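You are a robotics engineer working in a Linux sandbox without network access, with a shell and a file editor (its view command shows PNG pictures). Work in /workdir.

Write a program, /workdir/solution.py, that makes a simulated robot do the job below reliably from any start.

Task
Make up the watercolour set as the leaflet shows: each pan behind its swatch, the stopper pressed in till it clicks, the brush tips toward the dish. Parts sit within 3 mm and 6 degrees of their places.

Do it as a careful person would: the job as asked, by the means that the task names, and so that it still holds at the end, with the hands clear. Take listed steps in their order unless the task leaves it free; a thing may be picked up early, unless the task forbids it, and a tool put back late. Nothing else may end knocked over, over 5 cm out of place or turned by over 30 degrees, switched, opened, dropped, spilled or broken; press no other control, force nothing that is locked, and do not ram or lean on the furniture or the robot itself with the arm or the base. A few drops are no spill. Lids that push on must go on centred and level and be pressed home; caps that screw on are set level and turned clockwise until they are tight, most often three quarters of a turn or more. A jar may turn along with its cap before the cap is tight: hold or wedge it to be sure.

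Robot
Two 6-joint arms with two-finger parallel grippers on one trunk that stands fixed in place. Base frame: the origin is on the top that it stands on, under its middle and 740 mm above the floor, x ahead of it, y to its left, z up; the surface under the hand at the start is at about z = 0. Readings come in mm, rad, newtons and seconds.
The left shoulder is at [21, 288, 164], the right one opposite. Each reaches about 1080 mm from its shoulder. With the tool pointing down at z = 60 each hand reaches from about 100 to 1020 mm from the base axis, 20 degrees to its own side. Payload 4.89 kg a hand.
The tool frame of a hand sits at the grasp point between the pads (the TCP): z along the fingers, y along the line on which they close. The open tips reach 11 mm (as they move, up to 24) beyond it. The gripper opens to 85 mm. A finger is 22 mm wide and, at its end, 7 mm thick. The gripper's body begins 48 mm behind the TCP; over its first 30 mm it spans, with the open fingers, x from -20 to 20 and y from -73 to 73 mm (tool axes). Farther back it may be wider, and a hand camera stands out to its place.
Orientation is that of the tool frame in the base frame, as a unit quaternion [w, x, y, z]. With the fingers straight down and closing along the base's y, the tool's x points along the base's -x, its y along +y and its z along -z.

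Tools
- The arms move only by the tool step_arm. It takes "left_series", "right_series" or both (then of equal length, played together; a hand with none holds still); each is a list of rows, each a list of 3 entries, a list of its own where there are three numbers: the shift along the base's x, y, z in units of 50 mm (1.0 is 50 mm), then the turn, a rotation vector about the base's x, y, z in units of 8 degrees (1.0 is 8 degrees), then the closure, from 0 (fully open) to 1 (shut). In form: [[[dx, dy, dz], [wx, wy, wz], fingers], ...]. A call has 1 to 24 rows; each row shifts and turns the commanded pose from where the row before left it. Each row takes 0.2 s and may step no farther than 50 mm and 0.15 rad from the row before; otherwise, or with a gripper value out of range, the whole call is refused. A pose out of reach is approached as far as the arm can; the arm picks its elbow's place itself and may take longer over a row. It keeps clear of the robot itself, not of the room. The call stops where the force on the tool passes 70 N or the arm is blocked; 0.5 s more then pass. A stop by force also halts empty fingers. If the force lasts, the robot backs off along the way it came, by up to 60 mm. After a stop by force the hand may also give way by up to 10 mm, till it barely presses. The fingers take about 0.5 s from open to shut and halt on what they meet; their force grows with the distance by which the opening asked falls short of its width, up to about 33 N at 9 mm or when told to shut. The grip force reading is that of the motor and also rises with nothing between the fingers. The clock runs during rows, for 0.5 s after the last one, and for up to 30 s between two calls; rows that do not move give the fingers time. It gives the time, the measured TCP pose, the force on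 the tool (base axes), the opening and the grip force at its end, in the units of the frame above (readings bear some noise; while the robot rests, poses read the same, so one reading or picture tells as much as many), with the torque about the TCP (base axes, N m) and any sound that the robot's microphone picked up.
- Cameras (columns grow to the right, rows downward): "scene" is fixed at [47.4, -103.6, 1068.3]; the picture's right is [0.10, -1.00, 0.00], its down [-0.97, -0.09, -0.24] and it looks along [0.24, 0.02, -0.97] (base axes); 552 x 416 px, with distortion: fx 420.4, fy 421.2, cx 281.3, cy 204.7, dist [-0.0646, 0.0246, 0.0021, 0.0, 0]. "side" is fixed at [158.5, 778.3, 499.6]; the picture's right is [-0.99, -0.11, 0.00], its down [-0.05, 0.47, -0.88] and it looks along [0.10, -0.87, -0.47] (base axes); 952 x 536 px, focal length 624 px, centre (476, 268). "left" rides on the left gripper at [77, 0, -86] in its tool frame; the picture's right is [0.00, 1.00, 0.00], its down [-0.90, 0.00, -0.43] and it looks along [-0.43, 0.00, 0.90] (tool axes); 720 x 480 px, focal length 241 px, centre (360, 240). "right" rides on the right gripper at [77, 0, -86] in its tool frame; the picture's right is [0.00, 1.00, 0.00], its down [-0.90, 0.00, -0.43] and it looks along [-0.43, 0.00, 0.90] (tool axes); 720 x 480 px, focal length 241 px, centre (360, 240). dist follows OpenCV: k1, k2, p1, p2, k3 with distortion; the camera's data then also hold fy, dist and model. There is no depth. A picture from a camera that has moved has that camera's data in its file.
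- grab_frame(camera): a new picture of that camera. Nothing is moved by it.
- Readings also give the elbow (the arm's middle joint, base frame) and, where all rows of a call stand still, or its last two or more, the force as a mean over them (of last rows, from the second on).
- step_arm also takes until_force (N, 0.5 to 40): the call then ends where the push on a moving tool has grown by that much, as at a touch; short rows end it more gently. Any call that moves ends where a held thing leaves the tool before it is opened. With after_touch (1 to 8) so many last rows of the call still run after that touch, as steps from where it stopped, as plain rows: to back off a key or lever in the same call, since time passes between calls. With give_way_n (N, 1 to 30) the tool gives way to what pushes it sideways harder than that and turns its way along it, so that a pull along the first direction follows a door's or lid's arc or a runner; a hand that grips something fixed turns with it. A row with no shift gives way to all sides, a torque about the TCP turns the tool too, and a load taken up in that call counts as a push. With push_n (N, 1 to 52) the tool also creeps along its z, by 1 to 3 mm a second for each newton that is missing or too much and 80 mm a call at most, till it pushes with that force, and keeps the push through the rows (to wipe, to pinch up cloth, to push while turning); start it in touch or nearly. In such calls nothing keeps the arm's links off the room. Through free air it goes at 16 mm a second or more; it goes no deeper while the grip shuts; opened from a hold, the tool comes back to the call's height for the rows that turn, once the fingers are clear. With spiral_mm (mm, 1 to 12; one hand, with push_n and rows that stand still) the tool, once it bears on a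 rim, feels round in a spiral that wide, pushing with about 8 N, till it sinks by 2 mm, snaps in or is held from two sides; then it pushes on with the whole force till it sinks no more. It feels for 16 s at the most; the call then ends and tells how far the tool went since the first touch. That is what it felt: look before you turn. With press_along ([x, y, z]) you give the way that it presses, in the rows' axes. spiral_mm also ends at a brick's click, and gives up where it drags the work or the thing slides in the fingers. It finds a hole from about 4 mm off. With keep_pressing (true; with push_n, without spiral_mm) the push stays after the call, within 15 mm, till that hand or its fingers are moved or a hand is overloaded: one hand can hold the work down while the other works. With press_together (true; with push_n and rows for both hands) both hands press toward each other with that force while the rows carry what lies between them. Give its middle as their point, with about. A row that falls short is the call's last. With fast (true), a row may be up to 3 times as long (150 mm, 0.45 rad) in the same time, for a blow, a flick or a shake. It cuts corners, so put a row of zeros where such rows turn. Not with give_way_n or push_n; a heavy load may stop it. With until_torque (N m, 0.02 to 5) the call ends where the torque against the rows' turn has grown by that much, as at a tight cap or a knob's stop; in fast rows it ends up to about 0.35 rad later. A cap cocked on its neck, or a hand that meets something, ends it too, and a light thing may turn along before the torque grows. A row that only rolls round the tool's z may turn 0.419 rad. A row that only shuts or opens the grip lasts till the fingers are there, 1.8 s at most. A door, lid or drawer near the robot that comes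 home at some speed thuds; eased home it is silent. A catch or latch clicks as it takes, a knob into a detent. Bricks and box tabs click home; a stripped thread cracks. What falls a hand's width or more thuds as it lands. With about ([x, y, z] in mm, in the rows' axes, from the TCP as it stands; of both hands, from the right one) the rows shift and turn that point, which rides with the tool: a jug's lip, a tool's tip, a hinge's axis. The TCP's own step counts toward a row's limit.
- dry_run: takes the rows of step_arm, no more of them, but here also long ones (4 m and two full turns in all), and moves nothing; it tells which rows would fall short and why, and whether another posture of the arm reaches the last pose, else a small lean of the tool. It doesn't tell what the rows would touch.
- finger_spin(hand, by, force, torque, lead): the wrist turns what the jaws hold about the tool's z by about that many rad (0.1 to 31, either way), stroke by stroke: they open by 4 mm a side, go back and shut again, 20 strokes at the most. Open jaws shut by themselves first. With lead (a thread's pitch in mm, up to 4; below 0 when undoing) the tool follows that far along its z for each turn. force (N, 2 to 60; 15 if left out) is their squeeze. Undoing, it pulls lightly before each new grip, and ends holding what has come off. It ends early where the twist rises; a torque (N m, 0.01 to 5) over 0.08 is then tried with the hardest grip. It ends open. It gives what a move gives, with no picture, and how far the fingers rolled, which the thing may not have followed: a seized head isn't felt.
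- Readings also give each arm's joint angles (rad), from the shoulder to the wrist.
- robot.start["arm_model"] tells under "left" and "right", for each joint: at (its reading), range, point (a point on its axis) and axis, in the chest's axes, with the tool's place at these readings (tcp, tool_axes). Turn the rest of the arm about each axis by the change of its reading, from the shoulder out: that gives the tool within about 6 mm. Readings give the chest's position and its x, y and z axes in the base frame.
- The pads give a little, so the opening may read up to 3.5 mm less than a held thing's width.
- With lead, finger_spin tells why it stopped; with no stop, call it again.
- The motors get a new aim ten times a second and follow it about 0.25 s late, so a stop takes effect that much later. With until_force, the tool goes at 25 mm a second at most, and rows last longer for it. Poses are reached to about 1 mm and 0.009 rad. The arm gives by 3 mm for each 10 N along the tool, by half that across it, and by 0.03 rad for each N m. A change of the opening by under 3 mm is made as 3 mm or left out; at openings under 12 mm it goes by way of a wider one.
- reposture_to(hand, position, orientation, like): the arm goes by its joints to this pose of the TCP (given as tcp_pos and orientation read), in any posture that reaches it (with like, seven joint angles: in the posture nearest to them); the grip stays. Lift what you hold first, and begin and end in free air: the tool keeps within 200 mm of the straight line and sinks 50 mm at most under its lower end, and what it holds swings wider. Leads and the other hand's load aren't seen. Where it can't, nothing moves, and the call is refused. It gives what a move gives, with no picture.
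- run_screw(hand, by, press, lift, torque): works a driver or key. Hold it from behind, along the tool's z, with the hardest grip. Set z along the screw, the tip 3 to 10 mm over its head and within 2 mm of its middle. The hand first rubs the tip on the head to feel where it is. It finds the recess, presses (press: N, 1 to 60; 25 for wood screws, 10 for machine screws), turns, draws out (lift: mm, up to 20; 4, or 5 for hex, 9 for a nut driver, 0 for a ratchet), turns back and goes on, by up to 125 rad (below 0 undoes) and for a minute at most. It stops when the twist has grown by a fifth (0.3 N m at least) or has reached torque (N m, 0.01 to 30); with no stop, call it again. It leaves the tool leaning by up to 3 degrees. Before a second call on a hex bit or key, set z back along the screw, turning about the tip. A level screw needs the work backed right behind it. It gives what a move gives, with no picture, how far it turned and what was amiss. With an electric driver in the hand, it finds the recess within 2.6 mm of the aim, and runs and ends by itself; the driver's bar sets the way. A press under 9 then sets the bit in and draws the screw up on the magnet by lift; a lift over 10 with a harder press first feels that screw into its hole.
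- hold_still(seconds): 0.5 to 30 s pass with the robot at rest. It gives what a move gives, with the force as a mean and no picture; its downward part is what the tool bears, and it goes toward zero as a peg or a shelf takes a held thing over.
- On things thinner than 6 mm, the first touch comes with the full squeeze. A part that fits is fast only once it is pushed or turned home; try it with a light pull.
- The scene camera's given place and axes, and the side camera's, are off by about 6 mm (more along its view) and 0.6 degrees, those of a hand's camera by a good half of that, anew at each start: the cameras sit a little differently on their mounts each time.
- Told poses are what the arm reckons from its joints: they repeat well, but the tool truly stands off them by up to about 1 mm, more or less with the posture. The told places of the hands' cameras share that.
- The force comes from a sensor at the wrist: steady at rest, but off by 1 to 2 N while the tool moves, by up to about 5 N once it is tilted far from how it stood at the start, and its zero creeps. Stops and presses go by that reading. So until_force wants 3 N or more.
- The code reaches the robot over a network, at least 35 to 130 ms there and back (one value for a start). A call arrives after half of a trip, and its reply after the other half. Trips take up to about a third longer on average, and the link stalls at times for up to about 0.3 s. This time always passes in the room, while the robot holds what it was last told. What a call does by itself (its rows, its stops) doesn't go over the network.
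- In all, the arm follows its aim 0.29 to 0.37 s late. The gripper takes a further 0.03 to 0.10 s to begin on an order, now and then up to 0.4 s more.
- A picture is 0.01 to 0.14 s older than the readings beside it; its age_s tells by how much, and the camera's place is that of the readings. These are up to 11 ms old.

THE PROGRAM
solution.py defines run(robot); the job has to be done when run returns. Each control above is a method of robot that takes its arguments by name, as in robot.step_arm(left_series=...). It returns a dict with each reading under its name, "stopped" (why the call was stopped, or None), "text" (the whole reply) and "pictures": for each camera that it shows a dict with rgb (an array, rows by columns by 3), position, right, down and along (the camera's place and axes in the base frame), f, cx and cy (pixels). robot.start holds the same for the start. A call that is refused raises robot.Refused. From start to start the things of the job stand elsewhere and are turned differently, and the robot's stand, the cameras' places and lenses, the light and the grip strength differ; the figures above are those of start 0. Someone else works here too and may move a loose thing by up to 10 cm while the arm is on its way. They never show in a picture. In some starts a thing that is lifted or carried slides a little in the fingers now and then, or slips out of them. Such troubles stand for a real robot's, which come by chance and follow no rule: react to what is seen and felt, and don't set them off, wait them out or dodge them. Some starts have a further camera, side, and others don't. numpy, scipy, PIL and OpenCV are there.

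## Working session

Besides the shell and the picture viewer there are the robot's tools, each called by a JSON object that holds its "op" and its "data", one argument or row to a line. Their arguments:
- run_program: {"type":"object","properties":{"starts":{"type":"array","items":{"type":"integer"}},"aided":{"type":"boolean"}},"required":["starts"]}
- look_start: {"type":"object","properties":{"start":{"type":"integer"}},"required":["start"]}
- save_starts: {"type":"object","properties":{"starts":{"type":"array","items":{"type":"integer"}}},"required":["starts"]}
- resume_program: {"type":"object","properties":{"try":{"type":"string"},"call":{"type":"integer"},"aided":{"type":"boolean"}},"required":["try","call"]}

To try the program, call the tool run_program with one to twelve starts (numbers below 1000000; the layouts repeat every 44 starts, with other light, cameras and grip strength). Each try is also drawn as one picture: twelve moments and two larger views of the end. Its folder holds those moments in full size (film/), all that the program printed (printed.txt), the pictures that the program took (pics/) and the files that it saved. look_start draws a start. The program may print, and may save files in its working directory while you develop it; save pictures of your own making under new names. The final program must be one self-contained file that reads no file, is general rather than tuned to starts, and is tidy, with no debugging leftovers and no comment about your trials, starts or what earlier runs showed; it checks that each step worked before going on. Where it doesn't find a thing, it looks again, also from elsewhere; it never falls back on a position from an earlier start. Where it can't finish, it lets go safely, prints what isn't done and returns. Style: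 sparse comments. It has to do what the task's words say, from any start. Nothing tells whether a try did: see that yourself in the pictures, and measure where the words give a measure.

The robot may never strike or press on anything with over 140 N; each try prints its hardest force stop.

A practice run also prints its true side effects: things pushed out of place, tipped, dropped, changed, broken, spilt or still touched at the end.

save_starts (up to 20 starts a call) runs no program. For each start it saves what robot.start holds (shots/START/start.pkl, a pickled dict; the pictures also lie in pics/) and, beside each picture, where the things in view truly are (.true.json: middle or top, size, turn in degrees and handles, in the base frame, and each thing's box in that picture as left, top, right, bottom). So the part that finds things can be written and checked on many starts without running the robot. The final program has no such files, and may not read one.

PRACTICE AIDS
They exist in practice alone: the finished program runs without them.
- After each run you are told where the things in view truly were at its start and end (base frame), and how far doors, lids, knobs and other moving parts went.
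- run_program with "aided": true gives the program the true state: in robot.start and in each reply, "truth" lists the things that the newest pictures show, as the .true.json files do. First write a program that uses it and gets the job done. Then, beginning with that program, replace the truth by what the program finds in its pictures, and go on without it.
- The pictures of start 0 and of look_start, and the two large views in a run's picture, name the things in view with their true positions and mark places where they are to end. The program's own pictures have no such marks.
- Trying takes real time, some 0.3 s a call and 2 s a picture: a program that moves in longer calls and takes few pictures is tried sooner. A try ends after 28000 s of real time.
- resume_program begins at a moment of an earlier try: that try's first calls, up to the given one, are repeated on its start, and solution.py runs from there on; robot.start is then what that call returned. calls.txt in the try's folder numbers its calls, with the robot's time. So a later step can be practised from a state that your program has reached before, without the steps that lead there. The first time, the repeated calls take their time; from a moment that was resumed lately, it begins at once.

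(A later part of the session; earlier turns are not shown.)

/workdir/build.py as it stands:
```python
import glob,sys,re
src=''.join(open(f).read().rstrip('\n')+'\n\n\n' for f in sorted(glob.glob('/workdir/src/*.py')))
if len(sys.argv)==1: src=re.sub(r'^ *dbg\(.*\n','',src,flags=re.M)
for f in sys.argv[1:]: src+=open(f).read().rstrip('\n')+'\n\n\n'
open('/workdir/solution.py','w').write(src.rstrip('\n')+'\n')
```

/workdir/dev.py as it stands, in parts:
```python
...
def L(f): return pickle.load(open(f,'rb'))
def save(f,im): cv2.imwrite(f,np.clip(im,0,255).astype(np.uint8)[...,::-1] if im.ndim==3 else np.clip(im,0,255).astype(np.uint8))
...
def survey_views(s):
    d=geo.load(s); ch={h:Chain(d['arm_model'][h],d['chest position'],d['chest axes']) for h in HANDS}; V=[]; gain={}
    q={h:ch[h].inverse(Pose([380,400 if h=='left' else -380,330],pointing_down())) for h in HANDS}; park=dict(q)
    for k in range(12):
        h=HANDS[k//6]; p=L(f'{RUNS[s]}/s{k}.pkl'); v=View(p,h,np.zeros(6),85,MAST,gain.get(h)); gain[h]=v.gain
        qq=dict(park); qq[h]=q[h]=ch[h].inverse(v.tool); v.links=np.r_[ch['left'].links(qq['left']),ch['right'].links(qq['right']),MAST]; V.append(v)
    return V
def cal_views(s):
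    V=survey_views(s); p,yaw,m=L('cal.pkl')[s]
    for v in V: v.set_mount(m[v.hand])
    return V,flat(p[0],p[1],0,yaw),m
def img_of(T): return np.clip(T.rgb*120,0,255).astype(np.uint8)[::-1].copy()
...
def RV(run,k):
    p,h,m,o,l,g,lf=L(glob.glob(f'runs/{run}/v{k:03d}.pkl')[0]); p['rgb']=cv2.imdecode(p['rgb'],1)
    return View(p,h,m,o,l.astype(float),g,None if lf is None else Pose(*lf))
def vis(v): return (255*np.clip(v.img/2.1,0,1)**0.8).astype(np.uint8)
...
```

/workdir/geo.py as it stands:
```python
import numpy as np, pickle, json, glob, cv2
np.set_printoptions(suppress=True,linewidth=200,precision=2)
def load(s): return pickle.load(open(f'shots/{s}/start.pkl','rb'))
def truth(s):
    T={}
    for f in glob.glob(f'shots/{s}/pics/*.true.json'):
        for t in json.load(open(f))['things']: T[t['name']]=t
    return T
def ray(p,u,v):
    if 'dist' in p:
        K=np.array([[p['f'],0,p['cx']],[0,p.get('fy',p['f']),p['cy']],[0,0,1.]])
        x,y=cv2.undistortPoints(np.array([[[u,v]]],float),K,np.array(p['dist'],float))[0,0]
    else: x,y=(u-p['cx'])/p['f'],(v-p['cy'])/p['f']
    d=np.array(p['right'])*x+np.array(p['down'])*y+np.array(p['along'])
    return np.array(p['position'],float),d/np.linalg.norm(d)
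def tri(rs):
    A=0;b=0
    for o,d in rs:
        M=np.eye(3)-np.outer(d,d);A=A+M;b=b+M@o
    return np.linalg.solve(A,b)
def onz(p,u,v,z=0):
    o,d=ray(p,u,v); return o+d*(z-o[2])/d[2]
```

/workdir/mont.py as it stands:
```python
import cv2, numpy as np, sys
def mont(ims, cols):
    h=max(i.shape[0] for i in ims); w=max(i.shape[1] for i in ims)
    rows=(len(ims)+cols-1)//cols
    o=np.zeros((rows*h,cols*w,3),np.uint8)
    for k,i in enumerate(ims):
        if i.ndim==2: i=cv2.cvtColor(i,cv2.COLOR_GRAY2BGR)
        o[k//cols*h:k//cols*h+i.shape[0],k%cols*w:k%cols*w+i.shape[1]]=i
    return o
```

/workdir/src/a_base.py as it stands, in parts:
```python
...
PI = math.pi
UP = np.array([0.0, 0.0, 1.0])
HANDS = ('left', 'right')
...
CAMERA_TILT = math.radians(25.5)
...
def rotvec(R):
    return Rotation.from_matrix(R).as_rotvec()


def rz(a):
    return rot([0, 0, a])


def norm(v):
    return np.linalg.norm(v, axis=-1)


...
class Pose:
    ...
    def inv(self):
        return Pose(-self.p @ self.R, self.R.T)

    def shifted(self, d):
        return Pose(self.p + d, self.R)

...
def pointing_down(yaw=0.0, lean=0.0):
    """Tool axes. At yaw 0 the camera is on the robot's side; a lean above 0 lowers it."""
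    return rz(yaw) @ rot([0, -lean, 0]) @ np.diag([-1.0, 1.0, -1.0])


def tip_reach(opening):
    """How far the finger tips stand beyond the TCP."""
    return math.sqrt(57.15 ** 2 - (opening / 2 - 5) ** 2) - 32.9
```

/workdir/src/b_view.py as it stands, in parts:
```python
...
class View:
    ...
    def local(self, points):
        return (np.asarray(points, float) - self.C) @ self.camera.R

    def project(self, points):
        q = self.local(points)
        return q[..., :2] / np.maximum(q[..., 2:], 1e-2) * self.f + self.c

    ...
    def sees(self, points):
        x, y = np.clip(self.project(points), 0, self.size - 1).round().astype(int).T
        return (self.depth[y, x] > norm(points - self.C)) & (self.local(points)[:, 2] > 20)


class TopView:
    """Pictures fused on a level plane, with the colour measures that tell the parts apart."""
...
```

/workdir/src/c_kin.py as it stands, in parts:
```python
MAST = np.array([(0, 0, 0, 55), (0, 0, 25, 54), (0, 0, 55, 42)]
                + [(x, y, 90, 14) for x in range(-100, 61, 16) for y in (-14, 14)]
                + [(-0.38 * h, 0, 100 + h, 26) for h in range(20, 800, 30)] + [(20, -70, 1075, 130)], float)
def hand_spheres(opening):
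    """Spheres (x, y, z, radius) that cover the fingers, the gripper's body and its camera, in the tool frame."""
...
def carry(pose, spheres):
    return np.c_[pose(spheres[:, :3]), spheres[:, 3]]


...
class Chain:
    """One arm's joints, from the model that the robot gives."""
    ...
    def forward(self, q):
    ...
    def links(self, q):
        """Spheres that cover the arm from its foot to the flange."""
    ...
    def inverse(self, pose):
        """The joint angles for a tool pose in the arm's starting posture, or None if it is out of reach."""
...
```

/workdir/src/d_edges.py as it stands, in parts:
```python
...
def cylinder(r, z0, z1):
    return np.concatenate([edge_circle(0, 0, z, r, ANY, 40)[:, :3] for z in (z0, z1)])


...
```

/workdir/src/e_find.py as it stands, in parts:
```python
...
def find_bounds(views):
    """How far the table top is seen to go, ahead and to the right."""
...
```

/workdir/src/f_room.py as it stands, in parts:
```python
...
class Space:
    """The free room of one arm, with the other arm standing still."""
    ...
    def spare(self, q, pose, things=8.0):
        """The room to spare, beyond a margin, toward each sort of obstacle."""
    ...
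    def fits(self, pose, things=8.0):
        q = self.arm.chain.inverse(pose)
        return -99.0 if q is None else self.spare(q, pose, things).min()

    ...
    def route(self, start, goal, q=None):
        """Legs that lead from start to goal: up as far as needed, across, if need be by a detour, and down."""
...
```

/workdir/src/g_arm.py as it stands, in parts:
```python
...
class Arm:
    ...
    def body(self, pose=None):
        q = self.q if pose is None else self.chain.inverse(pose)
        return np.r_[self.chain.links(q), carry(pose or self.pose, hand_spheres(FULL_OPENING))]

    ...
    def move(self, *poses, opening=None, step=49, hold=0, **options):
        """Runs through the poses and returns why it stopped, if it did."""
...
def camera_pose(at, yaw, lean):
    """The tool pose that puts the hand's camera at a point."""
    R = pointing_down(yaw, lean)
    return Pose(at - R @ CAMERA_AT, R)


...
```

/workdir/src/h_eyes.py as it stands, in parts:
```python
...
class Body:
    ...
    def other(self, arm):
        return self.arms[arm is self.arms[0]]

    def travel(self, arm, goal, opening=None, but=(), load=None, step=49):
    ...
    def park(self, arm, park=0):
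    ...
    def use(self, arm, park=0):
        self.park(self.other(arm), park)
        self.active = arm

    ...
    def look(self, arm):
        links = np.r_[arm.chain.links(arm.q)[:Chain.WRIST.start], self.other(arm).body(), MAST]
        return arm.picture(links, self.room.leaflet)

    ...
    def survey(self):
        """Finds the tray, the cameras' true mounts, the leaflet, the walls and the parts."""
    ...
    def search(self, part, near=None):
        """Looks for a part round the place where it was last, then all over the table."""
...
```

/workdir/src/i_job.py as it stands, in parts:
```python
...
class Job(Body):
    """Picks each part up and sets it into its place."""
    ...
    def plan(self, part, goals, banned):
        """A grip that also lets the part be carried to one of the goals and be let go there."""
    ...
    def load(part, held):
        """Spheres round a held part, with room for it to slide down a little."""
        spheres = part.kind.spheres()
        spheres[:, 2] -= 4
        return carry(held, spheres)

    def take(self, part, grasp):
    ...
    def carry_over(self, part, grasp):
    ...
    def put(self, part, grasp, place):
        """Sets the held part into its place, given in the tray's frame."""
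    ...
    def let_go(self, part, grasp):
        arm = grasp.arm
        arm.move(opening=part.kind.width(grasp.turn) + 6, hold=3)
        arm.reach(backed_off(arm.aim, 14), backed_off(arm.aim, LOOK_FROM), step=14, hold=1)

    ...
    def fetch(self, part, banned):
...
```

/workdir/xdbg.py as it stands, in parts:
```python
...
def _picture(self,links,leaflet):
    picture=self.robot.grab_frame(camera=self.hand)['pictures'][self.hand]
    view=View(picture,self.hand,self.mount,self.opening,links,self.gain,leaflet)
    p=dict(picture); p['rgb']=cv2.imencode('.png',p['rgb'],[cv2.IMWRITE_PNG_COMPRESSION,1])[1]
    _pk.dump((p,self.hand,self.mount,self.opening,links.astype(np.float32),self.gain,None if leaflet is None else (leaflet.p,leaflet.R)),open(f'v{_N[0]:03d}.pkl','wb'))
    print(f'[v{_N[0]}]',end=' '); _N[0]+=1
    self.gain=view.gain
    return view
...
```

```bash
cd /workdir && cat > u6.py <<'E'
from dev import *
def crop(v,P,r_mm,N=400,pts=None):
    c=v.project(np.array(P,float)); r=r_mm*v.f[0]/v.local(np.array(P,float))[2]
    x0,y0=c[0]-r,c[1]-r; S=N/(2*r)
    M=np.array([[S,0,-S*x0],[0,S,-S*y0]])
    im=cv2.warpAffine(vis(v),M,(N,N),flags=cv2.INTER_CUBIC)
    if pts is not None:
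        for p in v.project(pts): cv2.circle(im,tuple((M@np.r_[p,1]).round().astype(int)),1,(255,0,0),-1)
    return im
rows=[]
for run,P,k0 in (('011_start0',(353.5,-138,54),80),('011_start5',(353,-38,54),81),('011_start15',(353,-37.5,54),82)):
    C=[]
    for f in sorted(glob.glob(f'runs/{run}/v*.pkl'))[k0:]:
        k=int(f[-7:-4]); v=RV(run,k)
        if v.sees(np.array([P],float))[0]:
            d=v.C-P; C.append((np.degrees(np.arctan2(d[2],norm(d[:2])))+norm(d)/10,k,v))
    C.sort(key=lambda c:c[0]); print([(round(c[0]),c[1]) for c in C[:4]])
    pts=np.r_[cylinder(20,54,66)[::2]]+[P[0],P[1],0]
    rows.append(np.hstack([crop(c[2],P,45,330,pts) for c in C[:4]]))
save('v/a.png',np.vstack(rows))
E
python u6.py; sed -n '/^def crop/,/return im/p' u6.py >> dev.py
```

```text
[(62, 90), (72, 80), (80, 81)]
[(57, 89), (66, 90), (76, 81), (80, 82)]
[(74, 82), (78, 83)]Traceback (most recent call last):
  File "/workdir/u6.py", line 20, in <module>
    save('v/a.png',np.vstack(rows))
                   ~~~~~~~~~^^^^^^
    return _nx.concatenate(arrs, 0, dtype=dtype, casting=casting)
           ~~~~~~~~~~~~~~~^^^^^^^^^^^^^^^^^^^^^^^^^^^^^^^^^^^^^^^
ValueError: all the input array dimensions except for the concatenation axis must match exactly, but along dimension 1, the array at index 0 has size 990 and the array at index 1 has size 1320
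```

View /workdir/v/a.png

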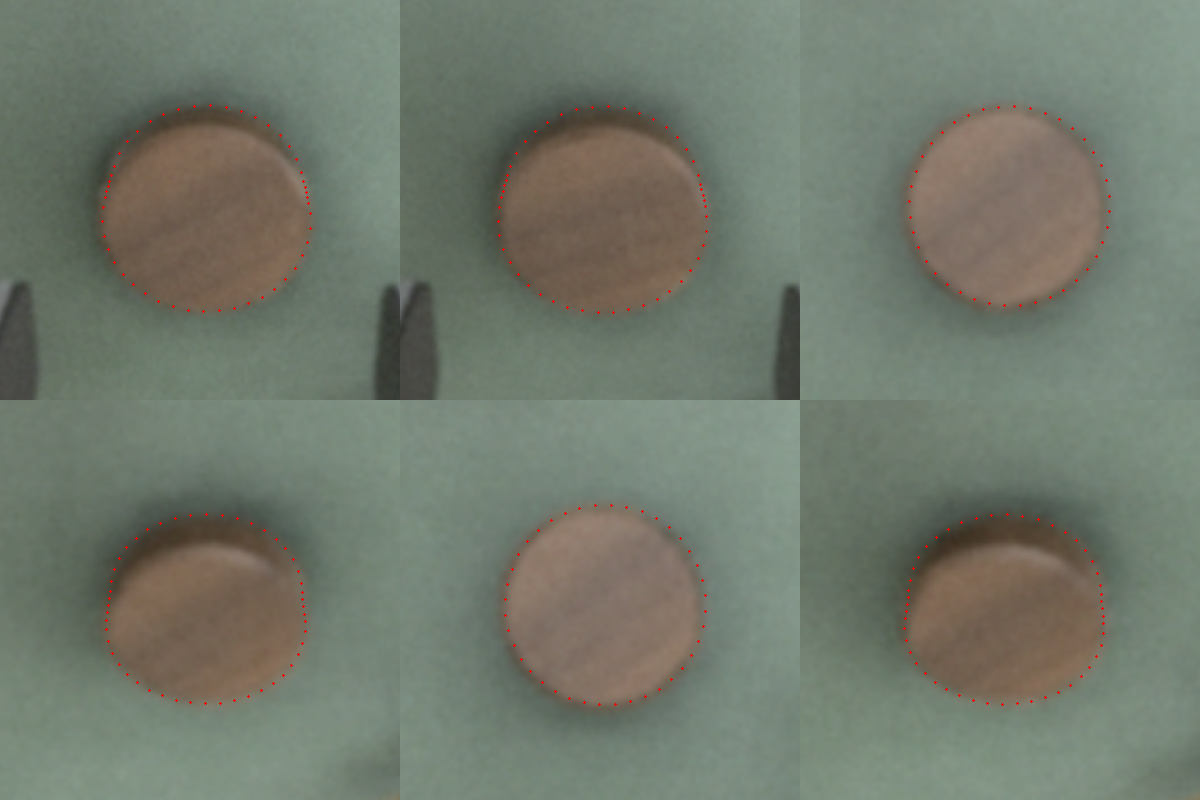

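```bash
cd /workdir && cat > x4.py <<'E'
def dry(arm,poses):
    rows=[];last=arm.aim
    for p in poses:
        rows.append([((p.p-last.p)/50).tolist(),(np.degrees(rotvec(p.R@last.R.T))/8).tolist(),0.5]); last=p
    return arm.robot.dry_run(**{arm.hand+'_series':rows})
def run(robot):
    J=Job(robot); J.survey(); L_,R_=J.arms
    J.use(L_); J.park(L_)
    for xy,yaw in (((250,270),0),((250,270),-60),((250,270),150),((280,270),0),((34,-155),-70),((180,-338),-90)):
        r=dry(L_,[Pose([*xy,z],pointing_down(np.radians(yaw))) for z in (200,120,80,60,45,30)])
        print(xy,yaw,{k:v for k,v in r.items() if k!='pictures'})
    r=dry(R_,[Pose([300,0,300],pointing_down(0))]+[Pose([197,387,z],pointing_down(0)) for z in (200,120,80,60,45,30)]); print(r['text'])
    pot,st=J.room.parts[12],J.room.parts[14]
    J.fetch(pot,set())
    part=st; grasp=J.plan(part,[J.room.tray@part.place],set()); place=J.room.tray.inv()@grasp.goal
    J.take(part,grasp); J.carry_over(part,grasp); seat=J.put(part,grasp,place); arm=grasp.arm
    J.let_go(part,grasp); part.pose=J.room.tray@part.place; part.placed=True
    P=part.pose([0,0,8])
    def side():
        yaw=0.0; lean=np.radians(45)
        for yaw in (0,0.5,-0.5,1,-1,1.5,-1.5):
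            sight=rz(yaw)@[math.sin(CAMERA_TILT+lean),0,-math.cos(CAMERA_TILT+lean)]
            pose=camera_pose(P-230*sight+20*UP,yaw,lean)
            try:
                if Space(J.room,arm,J.other(arm).body(),85).fits(pose)>0:
                    J.travel(arm,pose,85); J.look(arm); print('side',yaw,P); return
            except Trouble as t: print(t)
    side()
    top=Pose(part.pose([0,0,20+tip_reach(0)]),pointing_down(0.3))
    J.travel(arm,top.shifted(25*UP),0); arm.move(hold=3)
    arm.move(top.shifted(-5*UP),step=2,until_force=5); print('touch',arm.pose.p-top.p,arm.force)
    for k in range(14):
        arm.move(arm.aim.shifted(-1.2*UP),hold=2); print('p',arm.pose.p-top.p,arm.aim.p-top.p,arm.force)
        if arm.force[2]>45: break
    arm.move(top.shifted(10*UP))
    arm.move(top.shifted(-5*UP),step=2,until_force=5); print('touch',arm.pose.p-top.p,arm.force)
    arm.move(top.shifted(30*UP))
    side()
    print('\n'+' '*2600+'\nend')
E
python build.py xdbg.py x4.py
```

```text
(no output)
```

{"op": "run_program", "data": {
  "starts": [0,5]
}}

```text
start 0: the program ran to its end; ended at 142 s after 94 calls; force stops 0; side effects: none; picture: runs/012_start0/film.png
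truly, at the start (base frame, mm): yellow paint pan middle [303.0, 108.0, 8.0], turned -90.0 degrees; orange paint pan middle [125.0, 102.0, 8.0], turned -122.0 degrees; red paint pan middle [378.0, 218.0, 8.0], turned -89.0 degrees; pink paint pan middle [309.0, 328.0, 8.0], turned -88.0 degrees; purple paint pan middle [343.0, 125.0, 8.0], turned -180.0 degrees; blue paint pan middle [359.0, 334.0, 8.0], turned -121.0 degrees; teal paint pan middle [243.0, 168.0, 8.0], turned -89.0 degrees; green paint pan middle [371.0, 169.0, 8.0], turned -94.0 degrees; beige paint pan middle [178.0, 176.0, 8.0], turned -57.0 degrees; brown paint pan middle [246.0, 262.0, 8.0], turned -127.0 degrees; grey paint pan middle [110.0, 35.0, 8.0], turned -86.0 degrees; black paint pan middle [226.0, 114.0, 8.0], turned -68.0 degrees; mixing dish middle [236.0, -353.0, 9.0], turned -178.0 degrees; water pot middle [250.0, -463.0, 21.0], turned 8.0 degrees; brush rest middle [260.0, -232.0, 12.0], turned -28.0 degrees; small cane brush middle [393.0, -302.0, 24.0], turned -90.0 degrees
truly, at the end (base frame, mm): yellow paint pan middle [303.0, 108.0, 8.0], turned -90.0 degrees; orange paint pan middle [125.0, 102.0, 8.0], turned -122.0 degrees; red paint pan middle [378.0, 218.0, 8.0], turned -89.0 degrees; pink paint pan middle [309.0, 328.0, 8.0], turned -88.0 degrees; purple paint pan middle [343.0, 125.0, 8.0], turned -180.0 degrees; blue paint pan middle [359.0, 334.0, 8.0], turned -121.0 degrees; teal paint pan middle [243.0, 168.0, 8.0], turned -89.0 degrees; green paint pan middle [371.0, 169.0, 8.0], turned -94.0 degrees; beige paint pan middle [178.0, 176.0, 8.0], turned -57.0 degrees; brown paint pan middle [246.0, 262.0, 8.0], turned -127.0 degrees; grey paint pan middle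 [110.0, 35.0, 8.0], turned -86.0 degrees; black paint pan middle [226.0, 114.0, 8.0], turned -68.0 degrees; mixing dish middle [236.0, -353.0, 9.0], turned -178.0 degrees; water pot middle [354.0, -137.0, 33.0], turned -85.0 degrees; brush rest middle [260.0, -232.0, 12.0], turned -28.0 degrees; small cane brush middle [393.0, -302.0, 24.0], turned -90.0 degrees
                                                                                                                                                                                                                                                                                                                                                                                                                                                                                                                                                                                                                                                                                                                                                                                                                                                                                                                                                                                                                                                                                                                                                                                                                                                                                                                                                                                                                                                                                                                                                                                                                                                                                                                                                                                                                                                                                                                                                                                                                                                                                                                  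                                                                                                                                                                                                                                                                                                                                                                                                                                                                             
end

start 5: the program ran to its end; ended at 144 s after 98 calls; force stops 0; side effects: none; picture: runs/012_start5/film.png
truly, at the start (base frame, mm): yellow paint pan middle [294.0, 214.0, 8.0], turned -80.0 degrees; orange paint pan middle [108.0, 161.0, 8.0], turned -77.0 degrees; red paint pan middle [429.0, 299.0, 8.0], turned -93.0 degrees; pink paint pan middle [320.0, 381.0, 8.0], turned -7.0 degrees; purple paint pan middle [250.0, 278.0, 8.0], turned -57.0 degrees; blue paint pan middle [124.0, 325.0, 8.0], turned -82.0 degrees; teal paint pan middle [313.0, 333.0, 8.0], turned -69.0 degrees; green paint pan middle [418.0, 217.0, 8.0], turned -103.0 degrees; beige paint pan middle [215.0, 358.0, 8.0], turned -73.0 degrees; brown paint pan middle [445.0, 400.0, 8.0], turned -101.0 degrees; grey paint pan middle [347.0, 218.0, 8.0], turned -133.0 degrees; black paint pan middle [199.0, 289.0, 8.0], turned -94.0 degrees; mixing dish middle [176.0, -235.0, 9.0], turned 140.0 degrees; water pot middle [257.0, -366.0, 21.0], turned 145.0 degrees; brush rest middle [323.0, -156.0, 12.0], turned -73.0 degrees; small cane brush middle [393.0, -202.0, 24.0], turned -90.0 degrees
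truly, at the end (base frame, mm): yellow paint pan middle [294.0, 214.0, 8.0], turned -80.0 degrees; orange paint pan middle [108.0, 161.0, 8.0], turned -77.0 degrees; red paint pan middle [429.0, 299.0, 8.0], turned -93.0 degrees; pink paint pan middle [320.0, 381.0, 8.0], turned -7.0 degrees; purple paint pan middle [250.0, 278.0, 8.0], turned -57.0 degrees; blue paint pan middle [124.0, 325.0, 8.0], turned -82.0 degrees; teal paint pan middle [313.0, 333.0, 8.0], turned -69.0 degrees; green paint pan middle [418.0, 217.0, 8.0], turned -103.0 degrees; beige paint pan middle [215.0, 358.0, 8.0], turned -73.0 degrees; brown paint pan middle [445.0, 400.0, 8.0], turned -101.0 degrees; grey paint pan middle [347.0, 218.0, 8.0], turned -133.0 degrees; black paint pan middle [199.0, 289.0, 8.0], turned -94.0 degrees; mixing dish middle [176.0, -235.0, 9.0], turned 140.0 degrees; water pot middle [353.0, -38.0, 33.0], turned 144.0 degrees; brush rest middle [323.0, -156.0, 12.0], turned -73.0 degrees; small cane brush middle [393.0, -202.0, 24.0], turned -90.0 degrees
                                                                                                                                                                                                                                                                                                                                                                                                                                                                                                                                                                                                                                                                                                                                                                                                                                                                                                                                                                                                                                                                                                                                                                                                                                                                                                                                                                      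                                                                                                                                                                                                                                                                                                                                                                                                                                                                                                                                                                                                                                                                                                                                                                                                                                                                                                                                                                                                                                                                                                                                                                                                                         
end
```

```bash
cd /workdir && grep -v '^ *$' runs/012_start0/printed.txt | grep -v 'stock' | cut -c1-900; grep -v '^ *$' runs/012_start5/printed.txt | sed -n '/plan pot/,$p' | cut -c1-150
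```

```text
(250, 270) 0 {'stopped': None, 'text': "left hand would fall short: row 6 (row 6: the arm would meet the robot's body; short by 6.0 mm and 0.0 rad; no clear posture reaches the last pose from here; it does with the tool turned by [-0.192, 0.192, 0.0] rad about the base axes)", 'left hand would fall short': "row 6 (row 6: the arm would meet the robot's body; short by 6.0 mm and 0.0 rad; no clear posture reaches the last pose from here; it does with the tool turned by [-0.192, 0.192, 0.0] rad about the base axes)"}
(250, 270) -60 {'stopped': None, 'text': "left hand would fall short: row 6 (row 6: the arm would meet the robot's body; short by 6.0 mm and 0.0 rad; no clear posture reaches the last pose from here; it does with the tool turned by [-0.14, 0.227, 0.0] rad about the base axes)", 'left hand would fall short': "row 6 (row 6: the arm would meet the robot's body; short by 6.0 mm and 0.0 rad; no clear posture reaches the last pose from here; it does with the tool turned by [-0.14, 0.227, 0.0] rad about the base axes)"}
(250, 270) 150 {'stopped': None, 'text': "left hand would fall short: row 6 (row 6: the arm would meet the robot's body; short by 6.0 mm and 0.0 rad; no clear posture reaches the last pose from here; it does with the tool turned by [0.227, -0.122, 0.0] rad about the base axes)", 'left hand would fall short': "row 6 (row 6: the arm would meet the robot's body; short by 6.0 mm and 0.0 rad; no clear posture reaches the last pose from here; it does with the tool turned by [0.227, -0.122, 0.0] rad about the base axes)"}
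(280, 270) 0 {'stopped': None, 'text': 'every row is in reach', 'every row is in reach': ''}
(34, -155) -70 {'stopped': None, 'text': 'left hand would fall short: row 2, 3, 4, 5, 6 (row 2: the arm would meet the other arm; short by 59.0 mm and 0.0 rad; no clear posture reaches the last pose from here; it does with the tool turned by [-0.087, 0.244, 0.0] rad about the base axes)', 'left hand would fall short': 'row 2, 3, 4, 5, 6 (row 2: the arm would meet the other arm; short by 59.0 mm and 0.0 rad; no clear posture reaches the last pose from here; it does with the tool turned by [-0.087, 0.244, 0.0] rad about the base axes)'}
(180, -338) -90 {'stopped': None, 'text': 'left hand would fall short: row 1, 2, 3, 4, 5, 6 (row 1: the arm would meet the other arm; short by 26.0 mm and 0.052 rad; no clear posture reaches the last pose from here)', 'left hand would fall short': 'row 1, 2, 3, 4, 5, 6 (row 1: the arm would meet the other arm; short by 26.0 mm and 0.052 rad; no clear posture reaches the last pose from here)'}
right hand would fall short: row 3, 4, 5, 6, 7 (row 3: the arm would meet the other arm; short by 43.0 mm and 0.0 rad; no clear posture reaches the last pose from here; it does with the tool turned by [0.0, 0.524, 0.0] rad about the base axes)
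[s0] plan pot ('right', 15, -12) 0 53.0 54.0
[v12] pre pot 0.95 91 [-0.04 -0.12 -0.  ]
at [ 0.17 -0.73 -0.28]
grip 39.6 [0.19 0.16 0.65]
[v13] held 0.81 [-5.46 -0.   41.4 ] bias [ 0.12 -0.03  0.27] [ 0.07 -0.34  0.  ]
[v14]   tray 1.0 352 [-0.54  0.01 -0.13] 0.07
  hand 0.7 slid [ 0.    0.05 -0.27] [-0.   -0.04 -0.  ] rel [-0.21  0.56 15.32] [-0.36  0.18  0.  ]
STOP 77.3 [ 354.3 -140.7   54.1] stopped in row 6 (right hand): the force on the tool changed by as much as was asked; the commanded pose now lies on the row's line, as far along as the tool got
  down 0 miss [ 0.59  0.22 -0.1 ] end [0.69 0.12 0.1 ] [ 0.5 -0.2  0.6] stopped in row 6 ( None
[v15]   tray 1.0 371 [ 0.24 -0.19 -0.31] 0.0
seated pot 0.86 83 [-0.73  0.4  -0.1 ] -0.32
[s1] [v16] pre stopper 0.8 40 [-0.11  0.23  0.  ]
at [-0.26 -0.4  -0.35]
grip 41.2 [0.43 0.04 0.52]
[v17] held 0.79 [ 0.38 -0.07 30.41] bias [-0.06  0.07 -0.12] [0.13 0.51 0.  ]
[v18]   tray 1.0 332 [-0.05  0.38 -0.25] 0.05
  hand 0.88 slid [ 0.19 -0.04 -0.05] [-0.31 -1.27  0.  ] rel [ 0.28  0.71 15.73] [-0.15 -1.12  0.  ]
STOP 101.2 [ 354.1 -137.6   77.8] stopped in row 7 (right hand): the force on the tool changed by as much as was asked; the commanded pose now lies on the row's line, as far along as the tool got
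  down 0 miss [ 0.2  -0.44 -0.26] end [0.7  0.26 1.44] [-0.2 -0.3  2.1] stopped in row 7 ( None
[v19] side 0 [ 353.26 -137.08   54.  ]
STOP 116.1 [ 352.9 -137.    91.6] stopped in row 15 (right hand): the force on the tool changed by as much as was asked; the commanded pose now lies on the row's line, as far along as the tool got
touch [-0.36  0.08  1.57] [ 0.2 -0.2  2.1]
p [-0.36  0.18  1.57] [-0.36  0.11  0.73] [ 0.   -0.22  3.39]
p [-0.26  0.18  1.47] [-0.33  0.13  0.11] [-0.48 -0.5   5.96]
p [-0.06  0.28  1.37] [-0.25  0.17 -0.35] [-1.22 -0.8   8.73]
p [0.14 0.38 1.17] [-0.13  0.24 -0.74] [-1.85 -1.15 11.24]
SOUND heard snap
p [-0.36  0.28  0.27] [-0.2   0.25 -1.27] [-2.41 -1.95 13.84]
p [-0.26  0.38  0.27] [-0.22  0.29 -1.65] [-3.47 -2.17 17.08]
p [-0.16  0.38  0.17] [-0.2   0.32 -1.94] [-4.22 -2.47 19.83]
p [-0.06  0.48  0.17] [-0.16  0.36 -2.15] [-4.86 -2.87 22.52]
p [0.04 0.58 0.17] [-0.1   0.43 -2.29] [-5.54 -3.19 25.23]
p [0.14 0.58 0.07] [-0.03  0.47 -2.43] [-5.76 -2.64 29.77]
p [0.04 0.38 0.07] [-0.    0.45 -2.52] [-5.07 -1.49 32.65]
p [0.14 0.58 0.07] [ 0.04  0.49 -2.58] [-5.02 -3.17 35.27]
p [0.24 0.38 0.17] [ 0.1   0.45 -2.6 ] [-5.52 -1.84 37.98]
p [0.24 0.68 0.17] [ 0.14  0.52 -2.61] [-6.1  -3.86 40.72]
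STOP 137.9 [ 353.2 -137.    90.7] stopped in row 3 (right hand): the force on the tool changed by as much as was asked; the commanded pose now lies on the row's line, as far along as the tool got
touch [-0.06  0.08  0.67] [0.2 0.7 1.4]
[v20] side 0 [ 353.26 -137.08   54.  ]
end
[s0] plan pot ('left', 285, 0) 0 53.0 22.6
[v12] pre pot 0.96 92 [ 0.73 -0.98 -0.  ]
at [ 0.23 -0.03  0.18]
grip 39.7 [-0.13  0.39  0.41]
[v13] held 0.62 [ 0.09  0.23 40.82] bias [ 0.01  0.02 -0.05] [ 0.06 -0.01 -0.  ]
[v14]   tray 1.0 283 [ 0.32 -0.08  0.17] 0.05
  hand 0.61 slid [-0.05 -0.1   0.15] [-0.26 -0.07 -0.  ] rel [-1.28 -1.02 16.55] [-0.03  0.01 -0.  ]
STOP 79.4 [353.5 -37.9  52.9] stopped in row 6 (left hand): the force on the tool changed by as much as was asked; the commanded pose now lies on the 
  down 0 miss [0.24 0.41 0.15] end [0.14 0.41 0.75] [-0.1  0.2  1. ] stopped in row 6 ( None
[v15]   tray 0.99 308 [-0.32  0.05  0.18] 0.01
seated pot 0.74 71 [ 0.68  0.21 -0.27] 0.73
[s1] [v16] pre stopper 0.92 46 [ 0.17 -0.09  0.  ]
at [-0.1  -0.14  0.23]
grip 40.6 [-0.08  0.19  0.37]
[v17] held 0.97 [-0.13  0.38 30.89] bias [-0.08  0.05 -0.12] [-0.12  0.47 -0.  ]
[v18]   tray 0.98 332 [0.62 0.16 0.  ] -0.1
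  hand 0.91 slid [ 0.09 -0.04 -0.12] [ 0.12 -0.5   0.  ] rel [-0.16 -1.18 15.65] [ 0.3  -0.21  0.  ]
STOP 105.2 [353.9 -38.7  79.3] stopped in row 7 (right hand): the force on the tool changed by as much as was asked; the commanded pose now lies on th
  down 0 miss [ 0.32 -0.24  0.05] end [0.42 0.16 1.75] [-0.5  0.3  1.7] stopped in row 7 ( None
[v19] side 0 [353.03 -38.86  54.  ]
STOP 119.5 [353.7 -39.3  92.6] stopped in row 13 (right hand): the force on the tool changed by as much as was asked; the commanded pose now lies on t
touch [ 0.67 -0.44  2.57] [-0.8  0.1  1.7]
p [-0.13 -0.94  2.77] [ 0.43 -0.59  1.79] [-0.25  0.9   2.93]
p [ 0.07 -0.94  2.57] [ 0.32 -0.7   1.18] [-0.56  0.15  5.33]
p [ 0.17 -0.44  2.47] [ 0.27 -0.62  0.73] [-0.53 -0.76  8.  ]
p [ 0.17 -0.34  1.77] [ 0.24 -0.54  0.2 ] [-0.92  0.12 10.04]
SOUND heard snap
p [ 0.57 -0.44  1.27] [ 0.34 -0.51 -0.32] [-1.1  -1.95 12.44]
p [ 0.67 -0.44  1.27] [ 0.44 -0.49 -0.68] [-1.15 -2.15 16.11]
p [ 0.17 -0.64  1.17] [ 0.36 -0.54 -0.97] [-0.77 -2.58 18.45]
p [ 0.67 -0.64  1.17] [ 0.45 -0.57 -1.17] [-2.72 -3.19 21.46]
p [ 0.37 -0.54  1.17] [ 0.42 -0.56 -1.31] [-1.62 -3.65 23.72]
p [ 0.47 -0.64  1.07] [ 0.44 -0.59 -1.43] [-2.55 -2.26 26.14]
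p [ 0.67 -0.64  1.07] [ 0.51 -0.6  -1.52] [-3.4  -3.19 30.97]
p [ 0.57 -0.44  1.07] [ 0.52 -0.56 -1.58] [-3.14 -5.16 33.95]
p [ 1.07 -0.44  0.87] [ 0.69 -0.52 -1.69] [-4.46 -4.11 36.52]
p [0.77 0.76 0.37] [ 0.71 -0.14 -1.91] [-3.71 -2.38 37.18]
STOP 140.3 [352.6 -39.2  91. ] stopped in row 3 (right hand): the force on the tool changed by as much as was asked; the commanded pose now lies on th
touch [-0.43 -0.34  0.97] [0.1 0.8 1.9]
[v20] side 0 [353.03 -38.86  54.  ]
end
```

```bash
cd /workdir && cat > u6.py <<'E'
from dev import *
ims=[]
for run,P in (('012_start0',(353.3,-137.1,50)),('012_start5',(353,-38.9,50))):
  for k in (19,20):
    v=RV(run,k); ims.append(crop(v,P,42,320))
save('v/a.png',np.hstack(ims))
E
python u6.py
```

```text
(no output)
```

View /workdir/v/a.png

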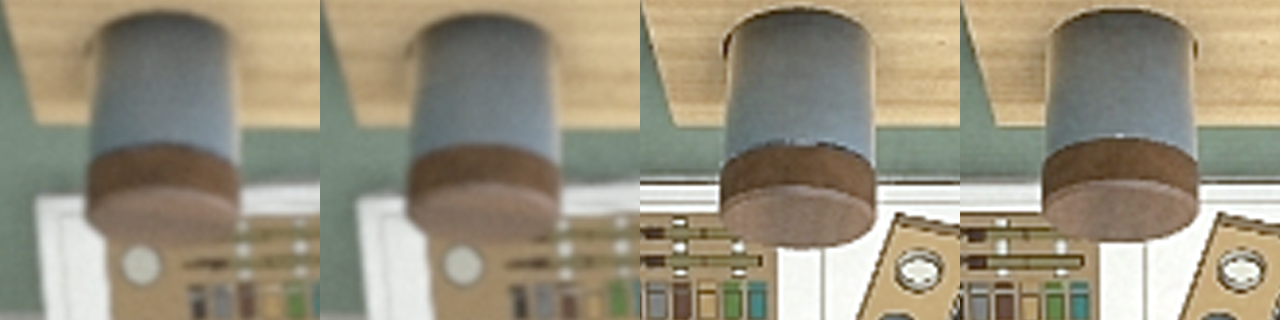

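```bash
cd /workdir && cat > x5.py <<'E'
def dry(arm,poses):
    rows=[];last=arm.aim
    for p in poses:
        rows.append([((p.p-last.p)/50).tolist(),(np.degrees(rotvec(p.R@last.R.T))/8).tolist(),0.5]); last=p
    return arm.robot.dry_run(**{arm.hand+'_series':rows})
def run(robot):
    J=Job(robot); J.survey(); rng=np.random.default_rng(1); out=[]
    for arm in J.arms:
        for park in range(3):
            try:
                J.park(arm); J.use(arm,park)
                J.travel(arm,Pose([300,arm.side*60,200],pointing_down()))
            except Trouble as t: print(arm.hand,park,t); continue
            o=J.other(arm); sp=Space(J.room,arm,o.body(),44); n=0
            for _ in range(20000):
                pose=Pose([rng.uniform(-20,450),rng.uniform(-480,480),rng.choice([30,45,75,110,200])],pointing_down(rng.uniform(-PI,PI),np.radians(rng.choice([0,0,-12,12,-24,22,-36]))))
                q=arm.chain.inverse(pose)
                if q is None: continue
                s=sp.spare(q,pose)
                if s[3:6].min()<-10 or s[3:6].min()>70 or (park and s[4]>70): continue
                legs=sp.route(arm.pose,pose,arm.q)
                if legs is None: continue
                poses=[p for l in legs for p in l]
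                if len(poses)>22: poses=poses[:-2:2]+poses[-2:]
                poses=poses[-24:]
                try: r=dry(arm,poses)
                except robot.Refused as e: print(e); continue
                out.append((arm.hand,park,o.q,(o.pose.p,o.pose.R),[(p.p,p.R) for p in poses],r['text'])); n+=1
                if n>=(220 if park==0 else 70): break
    _pk.dump(out,open('dry.pkl','wb'))
    print('\n'+' '*2600+'\nend')
E
python build.py xdbg.py x5.py
```

```text
(no output)
```

{"op": "run_program", "data": {
  "starts": [0]
}}

```text
start 0: the program ran to its end; ended at 215 s after 695 calls; force stops 0; side effects: none; picture: runs/013_start0/film.png
truly, at the start (base frame, mm): yellow paint pan middle [303.0, 108.0, 8.0], turned -90.0 degrees; orange paint pan middle [125.0, 102.0, 8.0], turned -122.0 degrees; red paint pan middle [378.0, 218.0, 8.0], turned -89.0 degrees; pink paint pan middle [309.0, 328.0, 8.0], turned -88.0 degrees; purple paint pan middle [343.0, 125.0, 8.0], turned -180.0 degrees; blue paint pan middle [359.0, 334.0, 8.0], turned -121.0 degrees; teal paint pan middle [243.0, 168.0, 8.0], turned -89.0 degrees; green paint pan middle [371.0, 169.0, 8.0], turned -94.0 degrees; beige paint pan middle [178.0, 176.0, 8.0], turned -57.0 degrees; brown paint pan middle [246.0, 262.0, 8.0], turned -127.0 degrees; grey paint pan middle [110.0, 35.0, 8.0], turned -86.0 degrees; black paint pan middle [226.0, 114.0, 8.0], turned -68.0 degrees; mixing dish middle [236.0, -353.0, 9.0], turned -178.0 degrees; water pot middle [250.0, -463.0, 21.0], turned 8.0 degrees; brush rest middle [260.0, -232.0, 12.0], turned -28.0 degrees; small cane brush middle [393.0, -302.0, 24.0], turned -90.0 degrees
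truly, at the end (base frame, mm): yellow paint pan middle [303.0, 108.0, 8.0], turned -90.0 degrees; orange paint pan middle [125.0, 102.0, 8.0], turned -122.0 degrees; red paint pan middle [378.0, 218.0, 8.0], turned -89.0 degrees; pink paint pan middle [309.0, 328.0, 8.0], turned -88.0 degrees; purple paint pan middle [343.0, 125.0, 8.0], turned -180.0 degrees; blue paint pan middle [359.0, 334.0, 8.0], turned -121.0 degrees; teal paint pan middle [243.0, 168.0, 8.0], turned -89.0 degrees; green paint pan middle [371.0, 169.0, 8.0], turned -94.0 degrees; beige paint pan middle [178.0, 176.0, 8.0], turned -57.0 degrees; brown paint pan middle [246.0, 262.0, 8.0], turned -127.0 degrees; grey paint pan middle [110.0, 35.0, 8.0], turned -86.0 degrees; black paint pan middle [226.0, 114.0, 8.0], turned -68.0 degrees; mixing dish middle [236.0, -353.0, 9.0], turned -178.0 degrees; water pot middle [250.0, -463.0, 21.0], turned 8.0 degrees; brush rest middle [260.0, -232.0, 12.0], turned -28.0 degrees; small cane brush middle [393.0, -302.0, 24.0], turned -90.0 degrees
                                                                                                                                                                                                                                                                                                                                                                                                                                                                                                                                                                                                                                                                                                                                                                                                                                                                                                                                                                                                                                                                                                                                                                                                                                                                                                                                                                     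                                                                                                                                                                                                                                                                                                                                                                                                                                                                                                                                                                                                                                                                                                                                                                                                                                                                                                                                                                                                                                                                                                                                                                                                                          
end
```

```bash
cd /workdir; grep -v '^ *$' runs/013_start0/printed.txt | grep -v stock | cut -c1-200; cat > u7.py <<'E'
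from dev import *
import re,collections
D=L('runs/013_start0/dry.pkl'); d=geo.load(0); ch={h:Chain(d['arm_model'][h],d['chest position'],d['chest axes']) for h in HANDS}
print(len(D),collections.Counter((x[0],x[1],re.sub(r'.*\(row \d+: (.*?);.*',r'\1',x[5])) for x in D))
S=[]
for h,park,oq,op,poses,text in D:
    m=re.search(r'short: row ([\d, ]+) \(row (\d+): (.*?); short by ([\d.]+)',text)
    first=int(m.group(2))-1 if m else len(poses)
    oc=ch['left' if h=='right' else 'right']; ob=np.r_[oc.links(oq),carry(Pose(*op),hand_spheres(85))]
    for i in range(max(0,min(first,len(poses))-2),min(first+1,len(poses))):
        P=Pose(*poses[i]); q=ch[h].inverse(P)
        if q is None: continue
        S.append((h,park,q,P,ob,oq,m.group(3) if i==first else 'ok',float(m.group(4)) if i==first else 0))
pickle.dump([(h,pk,q,(P.p,P.R),ob,oq,w,s) for h,pk,q,P,ob,oq,w,s in S],open('dryS.pkl','wb'))
def G(a,b):
    M=cdist(a[:,:3],b[:,:3])-a[:,3:]-b[:,3]; i,j=np.unravel_index(M.argmin(),M.shape); return M[i,j],i,j
rod=np.r_[ch['left'].rod,np.full(99,9)]
for kind in ('body','other'):
    rows=[]
    for h,park,q,P,ob,oq,w,s in S:
        if w!='ok' and kind not in w: continue
        l=ch[h].links(q); a=np.r_[l,carry(P,hand_spheres(43))]
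        if kind=='body': g,i,j=G(a[34:],a[:13]); i+=34
        else: g,i,j=G(a[5:],ob); i+=5
        rows.append((g,w!='ok',rod[i],rod[j],s,q[2],G(a[5:],MAST)[0]))
    rows=np.array(rows); print(kind)
    for key in sorted({(r[2],r[3]) for r in rows}):
        R=rows[(rows[:,2]==key[0])&(rows[:,3]==key[1])]
        ok,bad=np.sort(R[R[:,1]==0,0]),np.sort(R[R[:,1]==1,0])
        print(key,'ok',len(ok),ok[:5].round(),'bad',len(bad),bad[-6:].round())
E
python u7.py
```

```text
STOP 123.2 [ 445.  -525.1  471.3] stopped in row 6 (right hand): the arm was blocked (forearm on something outside); the commanded pose is now the measured one
STOP 126.3 [ 440.9 -526.1  468.7] stopped in row 3 (right hand): the arm was blocked (forearm on something outside); the commanded pose is now the measured one
left 2 stopped in row 3 (right hand): the arm was blocked (forearm on something outside); the commanded pose is now the measured one
end
650 Counter({('right', 0, 'every row is in reach'): 195, ('left', 0, 'every row is in reach'): 193, ('left', 1, 'every row is in reach'): 64, ('right', 1, 'every row is in reach'): 56, ('right', 2, 'every row is in reach'): 56, ('right', 0, 'the arm would meet the other arm'): 16, ('left', 0, "the arm would meet the robot's body"): 14, ('left', 0, 'the arm would meet the other arm'): 13, ('right', 2, 'the arm would meet the other arm'): 13, ('right', 1, 'the arm would meet the other arm'): 10, ('right', 0, "the arm would meet the robot's body"): 9, ('left', 1, 'the arm would meet the other arm'): 4, ('right', 1, "the arm would meet the robot's body"): 4, ('left', 1, "the arm would meet the robot's body"): 2, ('right', 2, "the arm would meet the robot's body"): 1})
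body
(np.float64(6.0), np.float64(1.0)) ok 3 [44. 49. 56.] bad 1 [26.]
(np.float64(7.0), np.float64(3.0)) ok 1119 [33. 35. 38. 39. 40.] bad 17 [382. 384. 392. 419. 512. 535.]
(np.float64(9.0), np.float64(0.0)) ok 3 [56. 59. 59.] bad 0 []
(np.float64(9.0), np.float64(1.0)) ok 2 [51. 52.] bad 0 []
(np.float64(9.0), np.float64(2.0)) ok 130 [24. 26. 27. 28. 31.] bad 11 [31. 31. 31. 33. 40. 43.]
(np.float64(9.0), np.float64(3.0)) ok 43 [226. 233. 237. 240. 302.] bad 1 [545.]
other
(np.float64(2.0), np.float64(2.0)) ok 21 [416. 416. 417. 417. 417.] bad 0 []
(np.float64(4.0), np.float64(3.0)) ok 3 [220. 230. 317.] bad 0 []
(np.float64(4.0), np.float64(4.0)) ok 82 [258. 268. 268. 277. 280.] bad 0 []
(np.float64(4.0), np.float64(9.0)) ok 1 [124.] bad 0 []
(np.float64(6.0), np.float64(3.0)) ok 1 [56.] bad 1 [21.]
(np.float64(6.0), np.float64(9.0)) ok 50 [ 7. 10. 12. 14. 18.] bad 3 [ 5. 19. 24.]
(np.float64(7.0), np.float64(1.0)) ok 2 [40. 53.] bad 0 []
(np.float64(7.0), np.float64(2.0)) ok 13 [33. 33. 38. 49. 53.] bad 1 [19.]
(np.float64(7.0), np.float64(3.0)) ok 33 [ 3.  7. 13. 21. 21.] bad 1 [34.]
(np.float64(7.0), np.float64(9.0)) ok 9 [13. 15. 16. 22. 24.] bad 0 []
(np.float64(8.0), np.float64(1.0)) ok 23 [24. 27. 28. 31. 33.] bad 0 []
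(np.float64(8.0), np.float64(2.0)) ok 51 [10. 18. 34. 34. 37.] bad 1 [19.]
(np.float64(8.0), np.float64(3.0)) ok 89 [ 5.  7. 14. 18. 20.] bad 5 [ 3.  5. 17. 18. 22.]
(np.float64(8.0), np.float64(4.0)) ok 3 [281. 370. 389.] bad 0 []
(np.float64(8.0), np.float64(9.0)) ok 122 [ 6.  6.  6.  9. 10.] bad 3 [10. 18. 24.]
(np.float64(9.0), np.float64(0.0)) ok 54 [23. 29. 29. 41. 43.] bad 1 [13.]
(np.float64(9.0), np.float64(1.0)) ok 130 [ 2. 12. 17. 20. 21.] bad 8 [10. 10. 10. 17. 32. 34.]
(np.float64(9.0), np.float64(2.0)) ok 571 [ 4.  7.  8. 11. 14.] bad 31 [30. 33. 36. 36. 36. 38.]
(np.float64(9.0), np.float64(3.0)) ok 38 [ 2. 19. 22. 23. 27.] bad 1 [5.]
(np.float64(9.0), np.float64(9.0)) ok 4 [76. 80. 90. 91.] bad 0 []
```

```bash
cd /workdir && cat > u8.py <<'E'
from dev import *
d=geo.load(0); ch=Chain(d['arm_model']['right'],d['chest position'],d['chest axes'])
for yaw in (0.5,0.9,1.3,-1.1):
    P=Pose([445,-525.1,471.3],pointing_down(yaw)); q=ch.inverse(P); l=ch.links(q)
    i=(l[:,1]-l[:,3]).argmin(); print(q,i,ch.rod[i],l[i],(l[:,1]-l[:,3]).min(),(l[:,0]+l[:,3]).max())
print(ch.forward(q)[1])
V,t,m=cal_views(0); print(find_bounds(V))
T=TopView(V,(-100,-760,860,400),0,2); save('v/a.png',img_of(T))
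E
python u8.py; grep -n " 12[0-9]\.\| 11[5-9]\." runs/013_start0/calls.txt | tail -8; ls runs/013_start0/film
```

```text
[-0.61 -0.22  1.44  1.22  1.57 -1.11] 34 6 [ 282.39 -583.5   713.35   43.  ] -626.5005880599575 488.059587114492
[-0.61 -0.22  1.44  1.22  1.57 -1.51] 34 6 [ 282.41 -583.49  713.35   43.  ] -626.4902618948173 488.0776974143318
[-0.61 -0.22  1.44  1.22  1.57 -1.91] 34 6 [ 282.42 -583.47  713.35   43.  ] -626.4739882123442 488.0854401402774
[-0.61 -0.22  1.44  1.22  1.57  0.49] 34 6 [ 282.27 -583.47  713.35   43.  ] -626.467961639823 487.95451793074665
[[  60.   -419.9   163.8 ]
 [ 138.96 -306.69  163.8 ]
 [ -11.66 -361.38  578.69]
 [ 290.28 -571.98  713.35]
 [ 362.88 -467.86  713.35]
 [ 444.93 -525.14  613.4 ]]
(np.float64(692.0), np.float64(-624.0))
322:322 115.1 s step_arm
323:323 120.7 s step_arm
324:324 123.2 s step_arm
325:325 124.4 s step_arm
326:326 126.3 s step_arm
327:327 128.5 s step_arm
00_0s.png
01_20s.png
02_35s.png
03_56s.png
04_71s.png
05_87s.png
06_104s.png
07_123s.png
08_146s.png
09_162s.png
10_191s.png
11_215s.png
```

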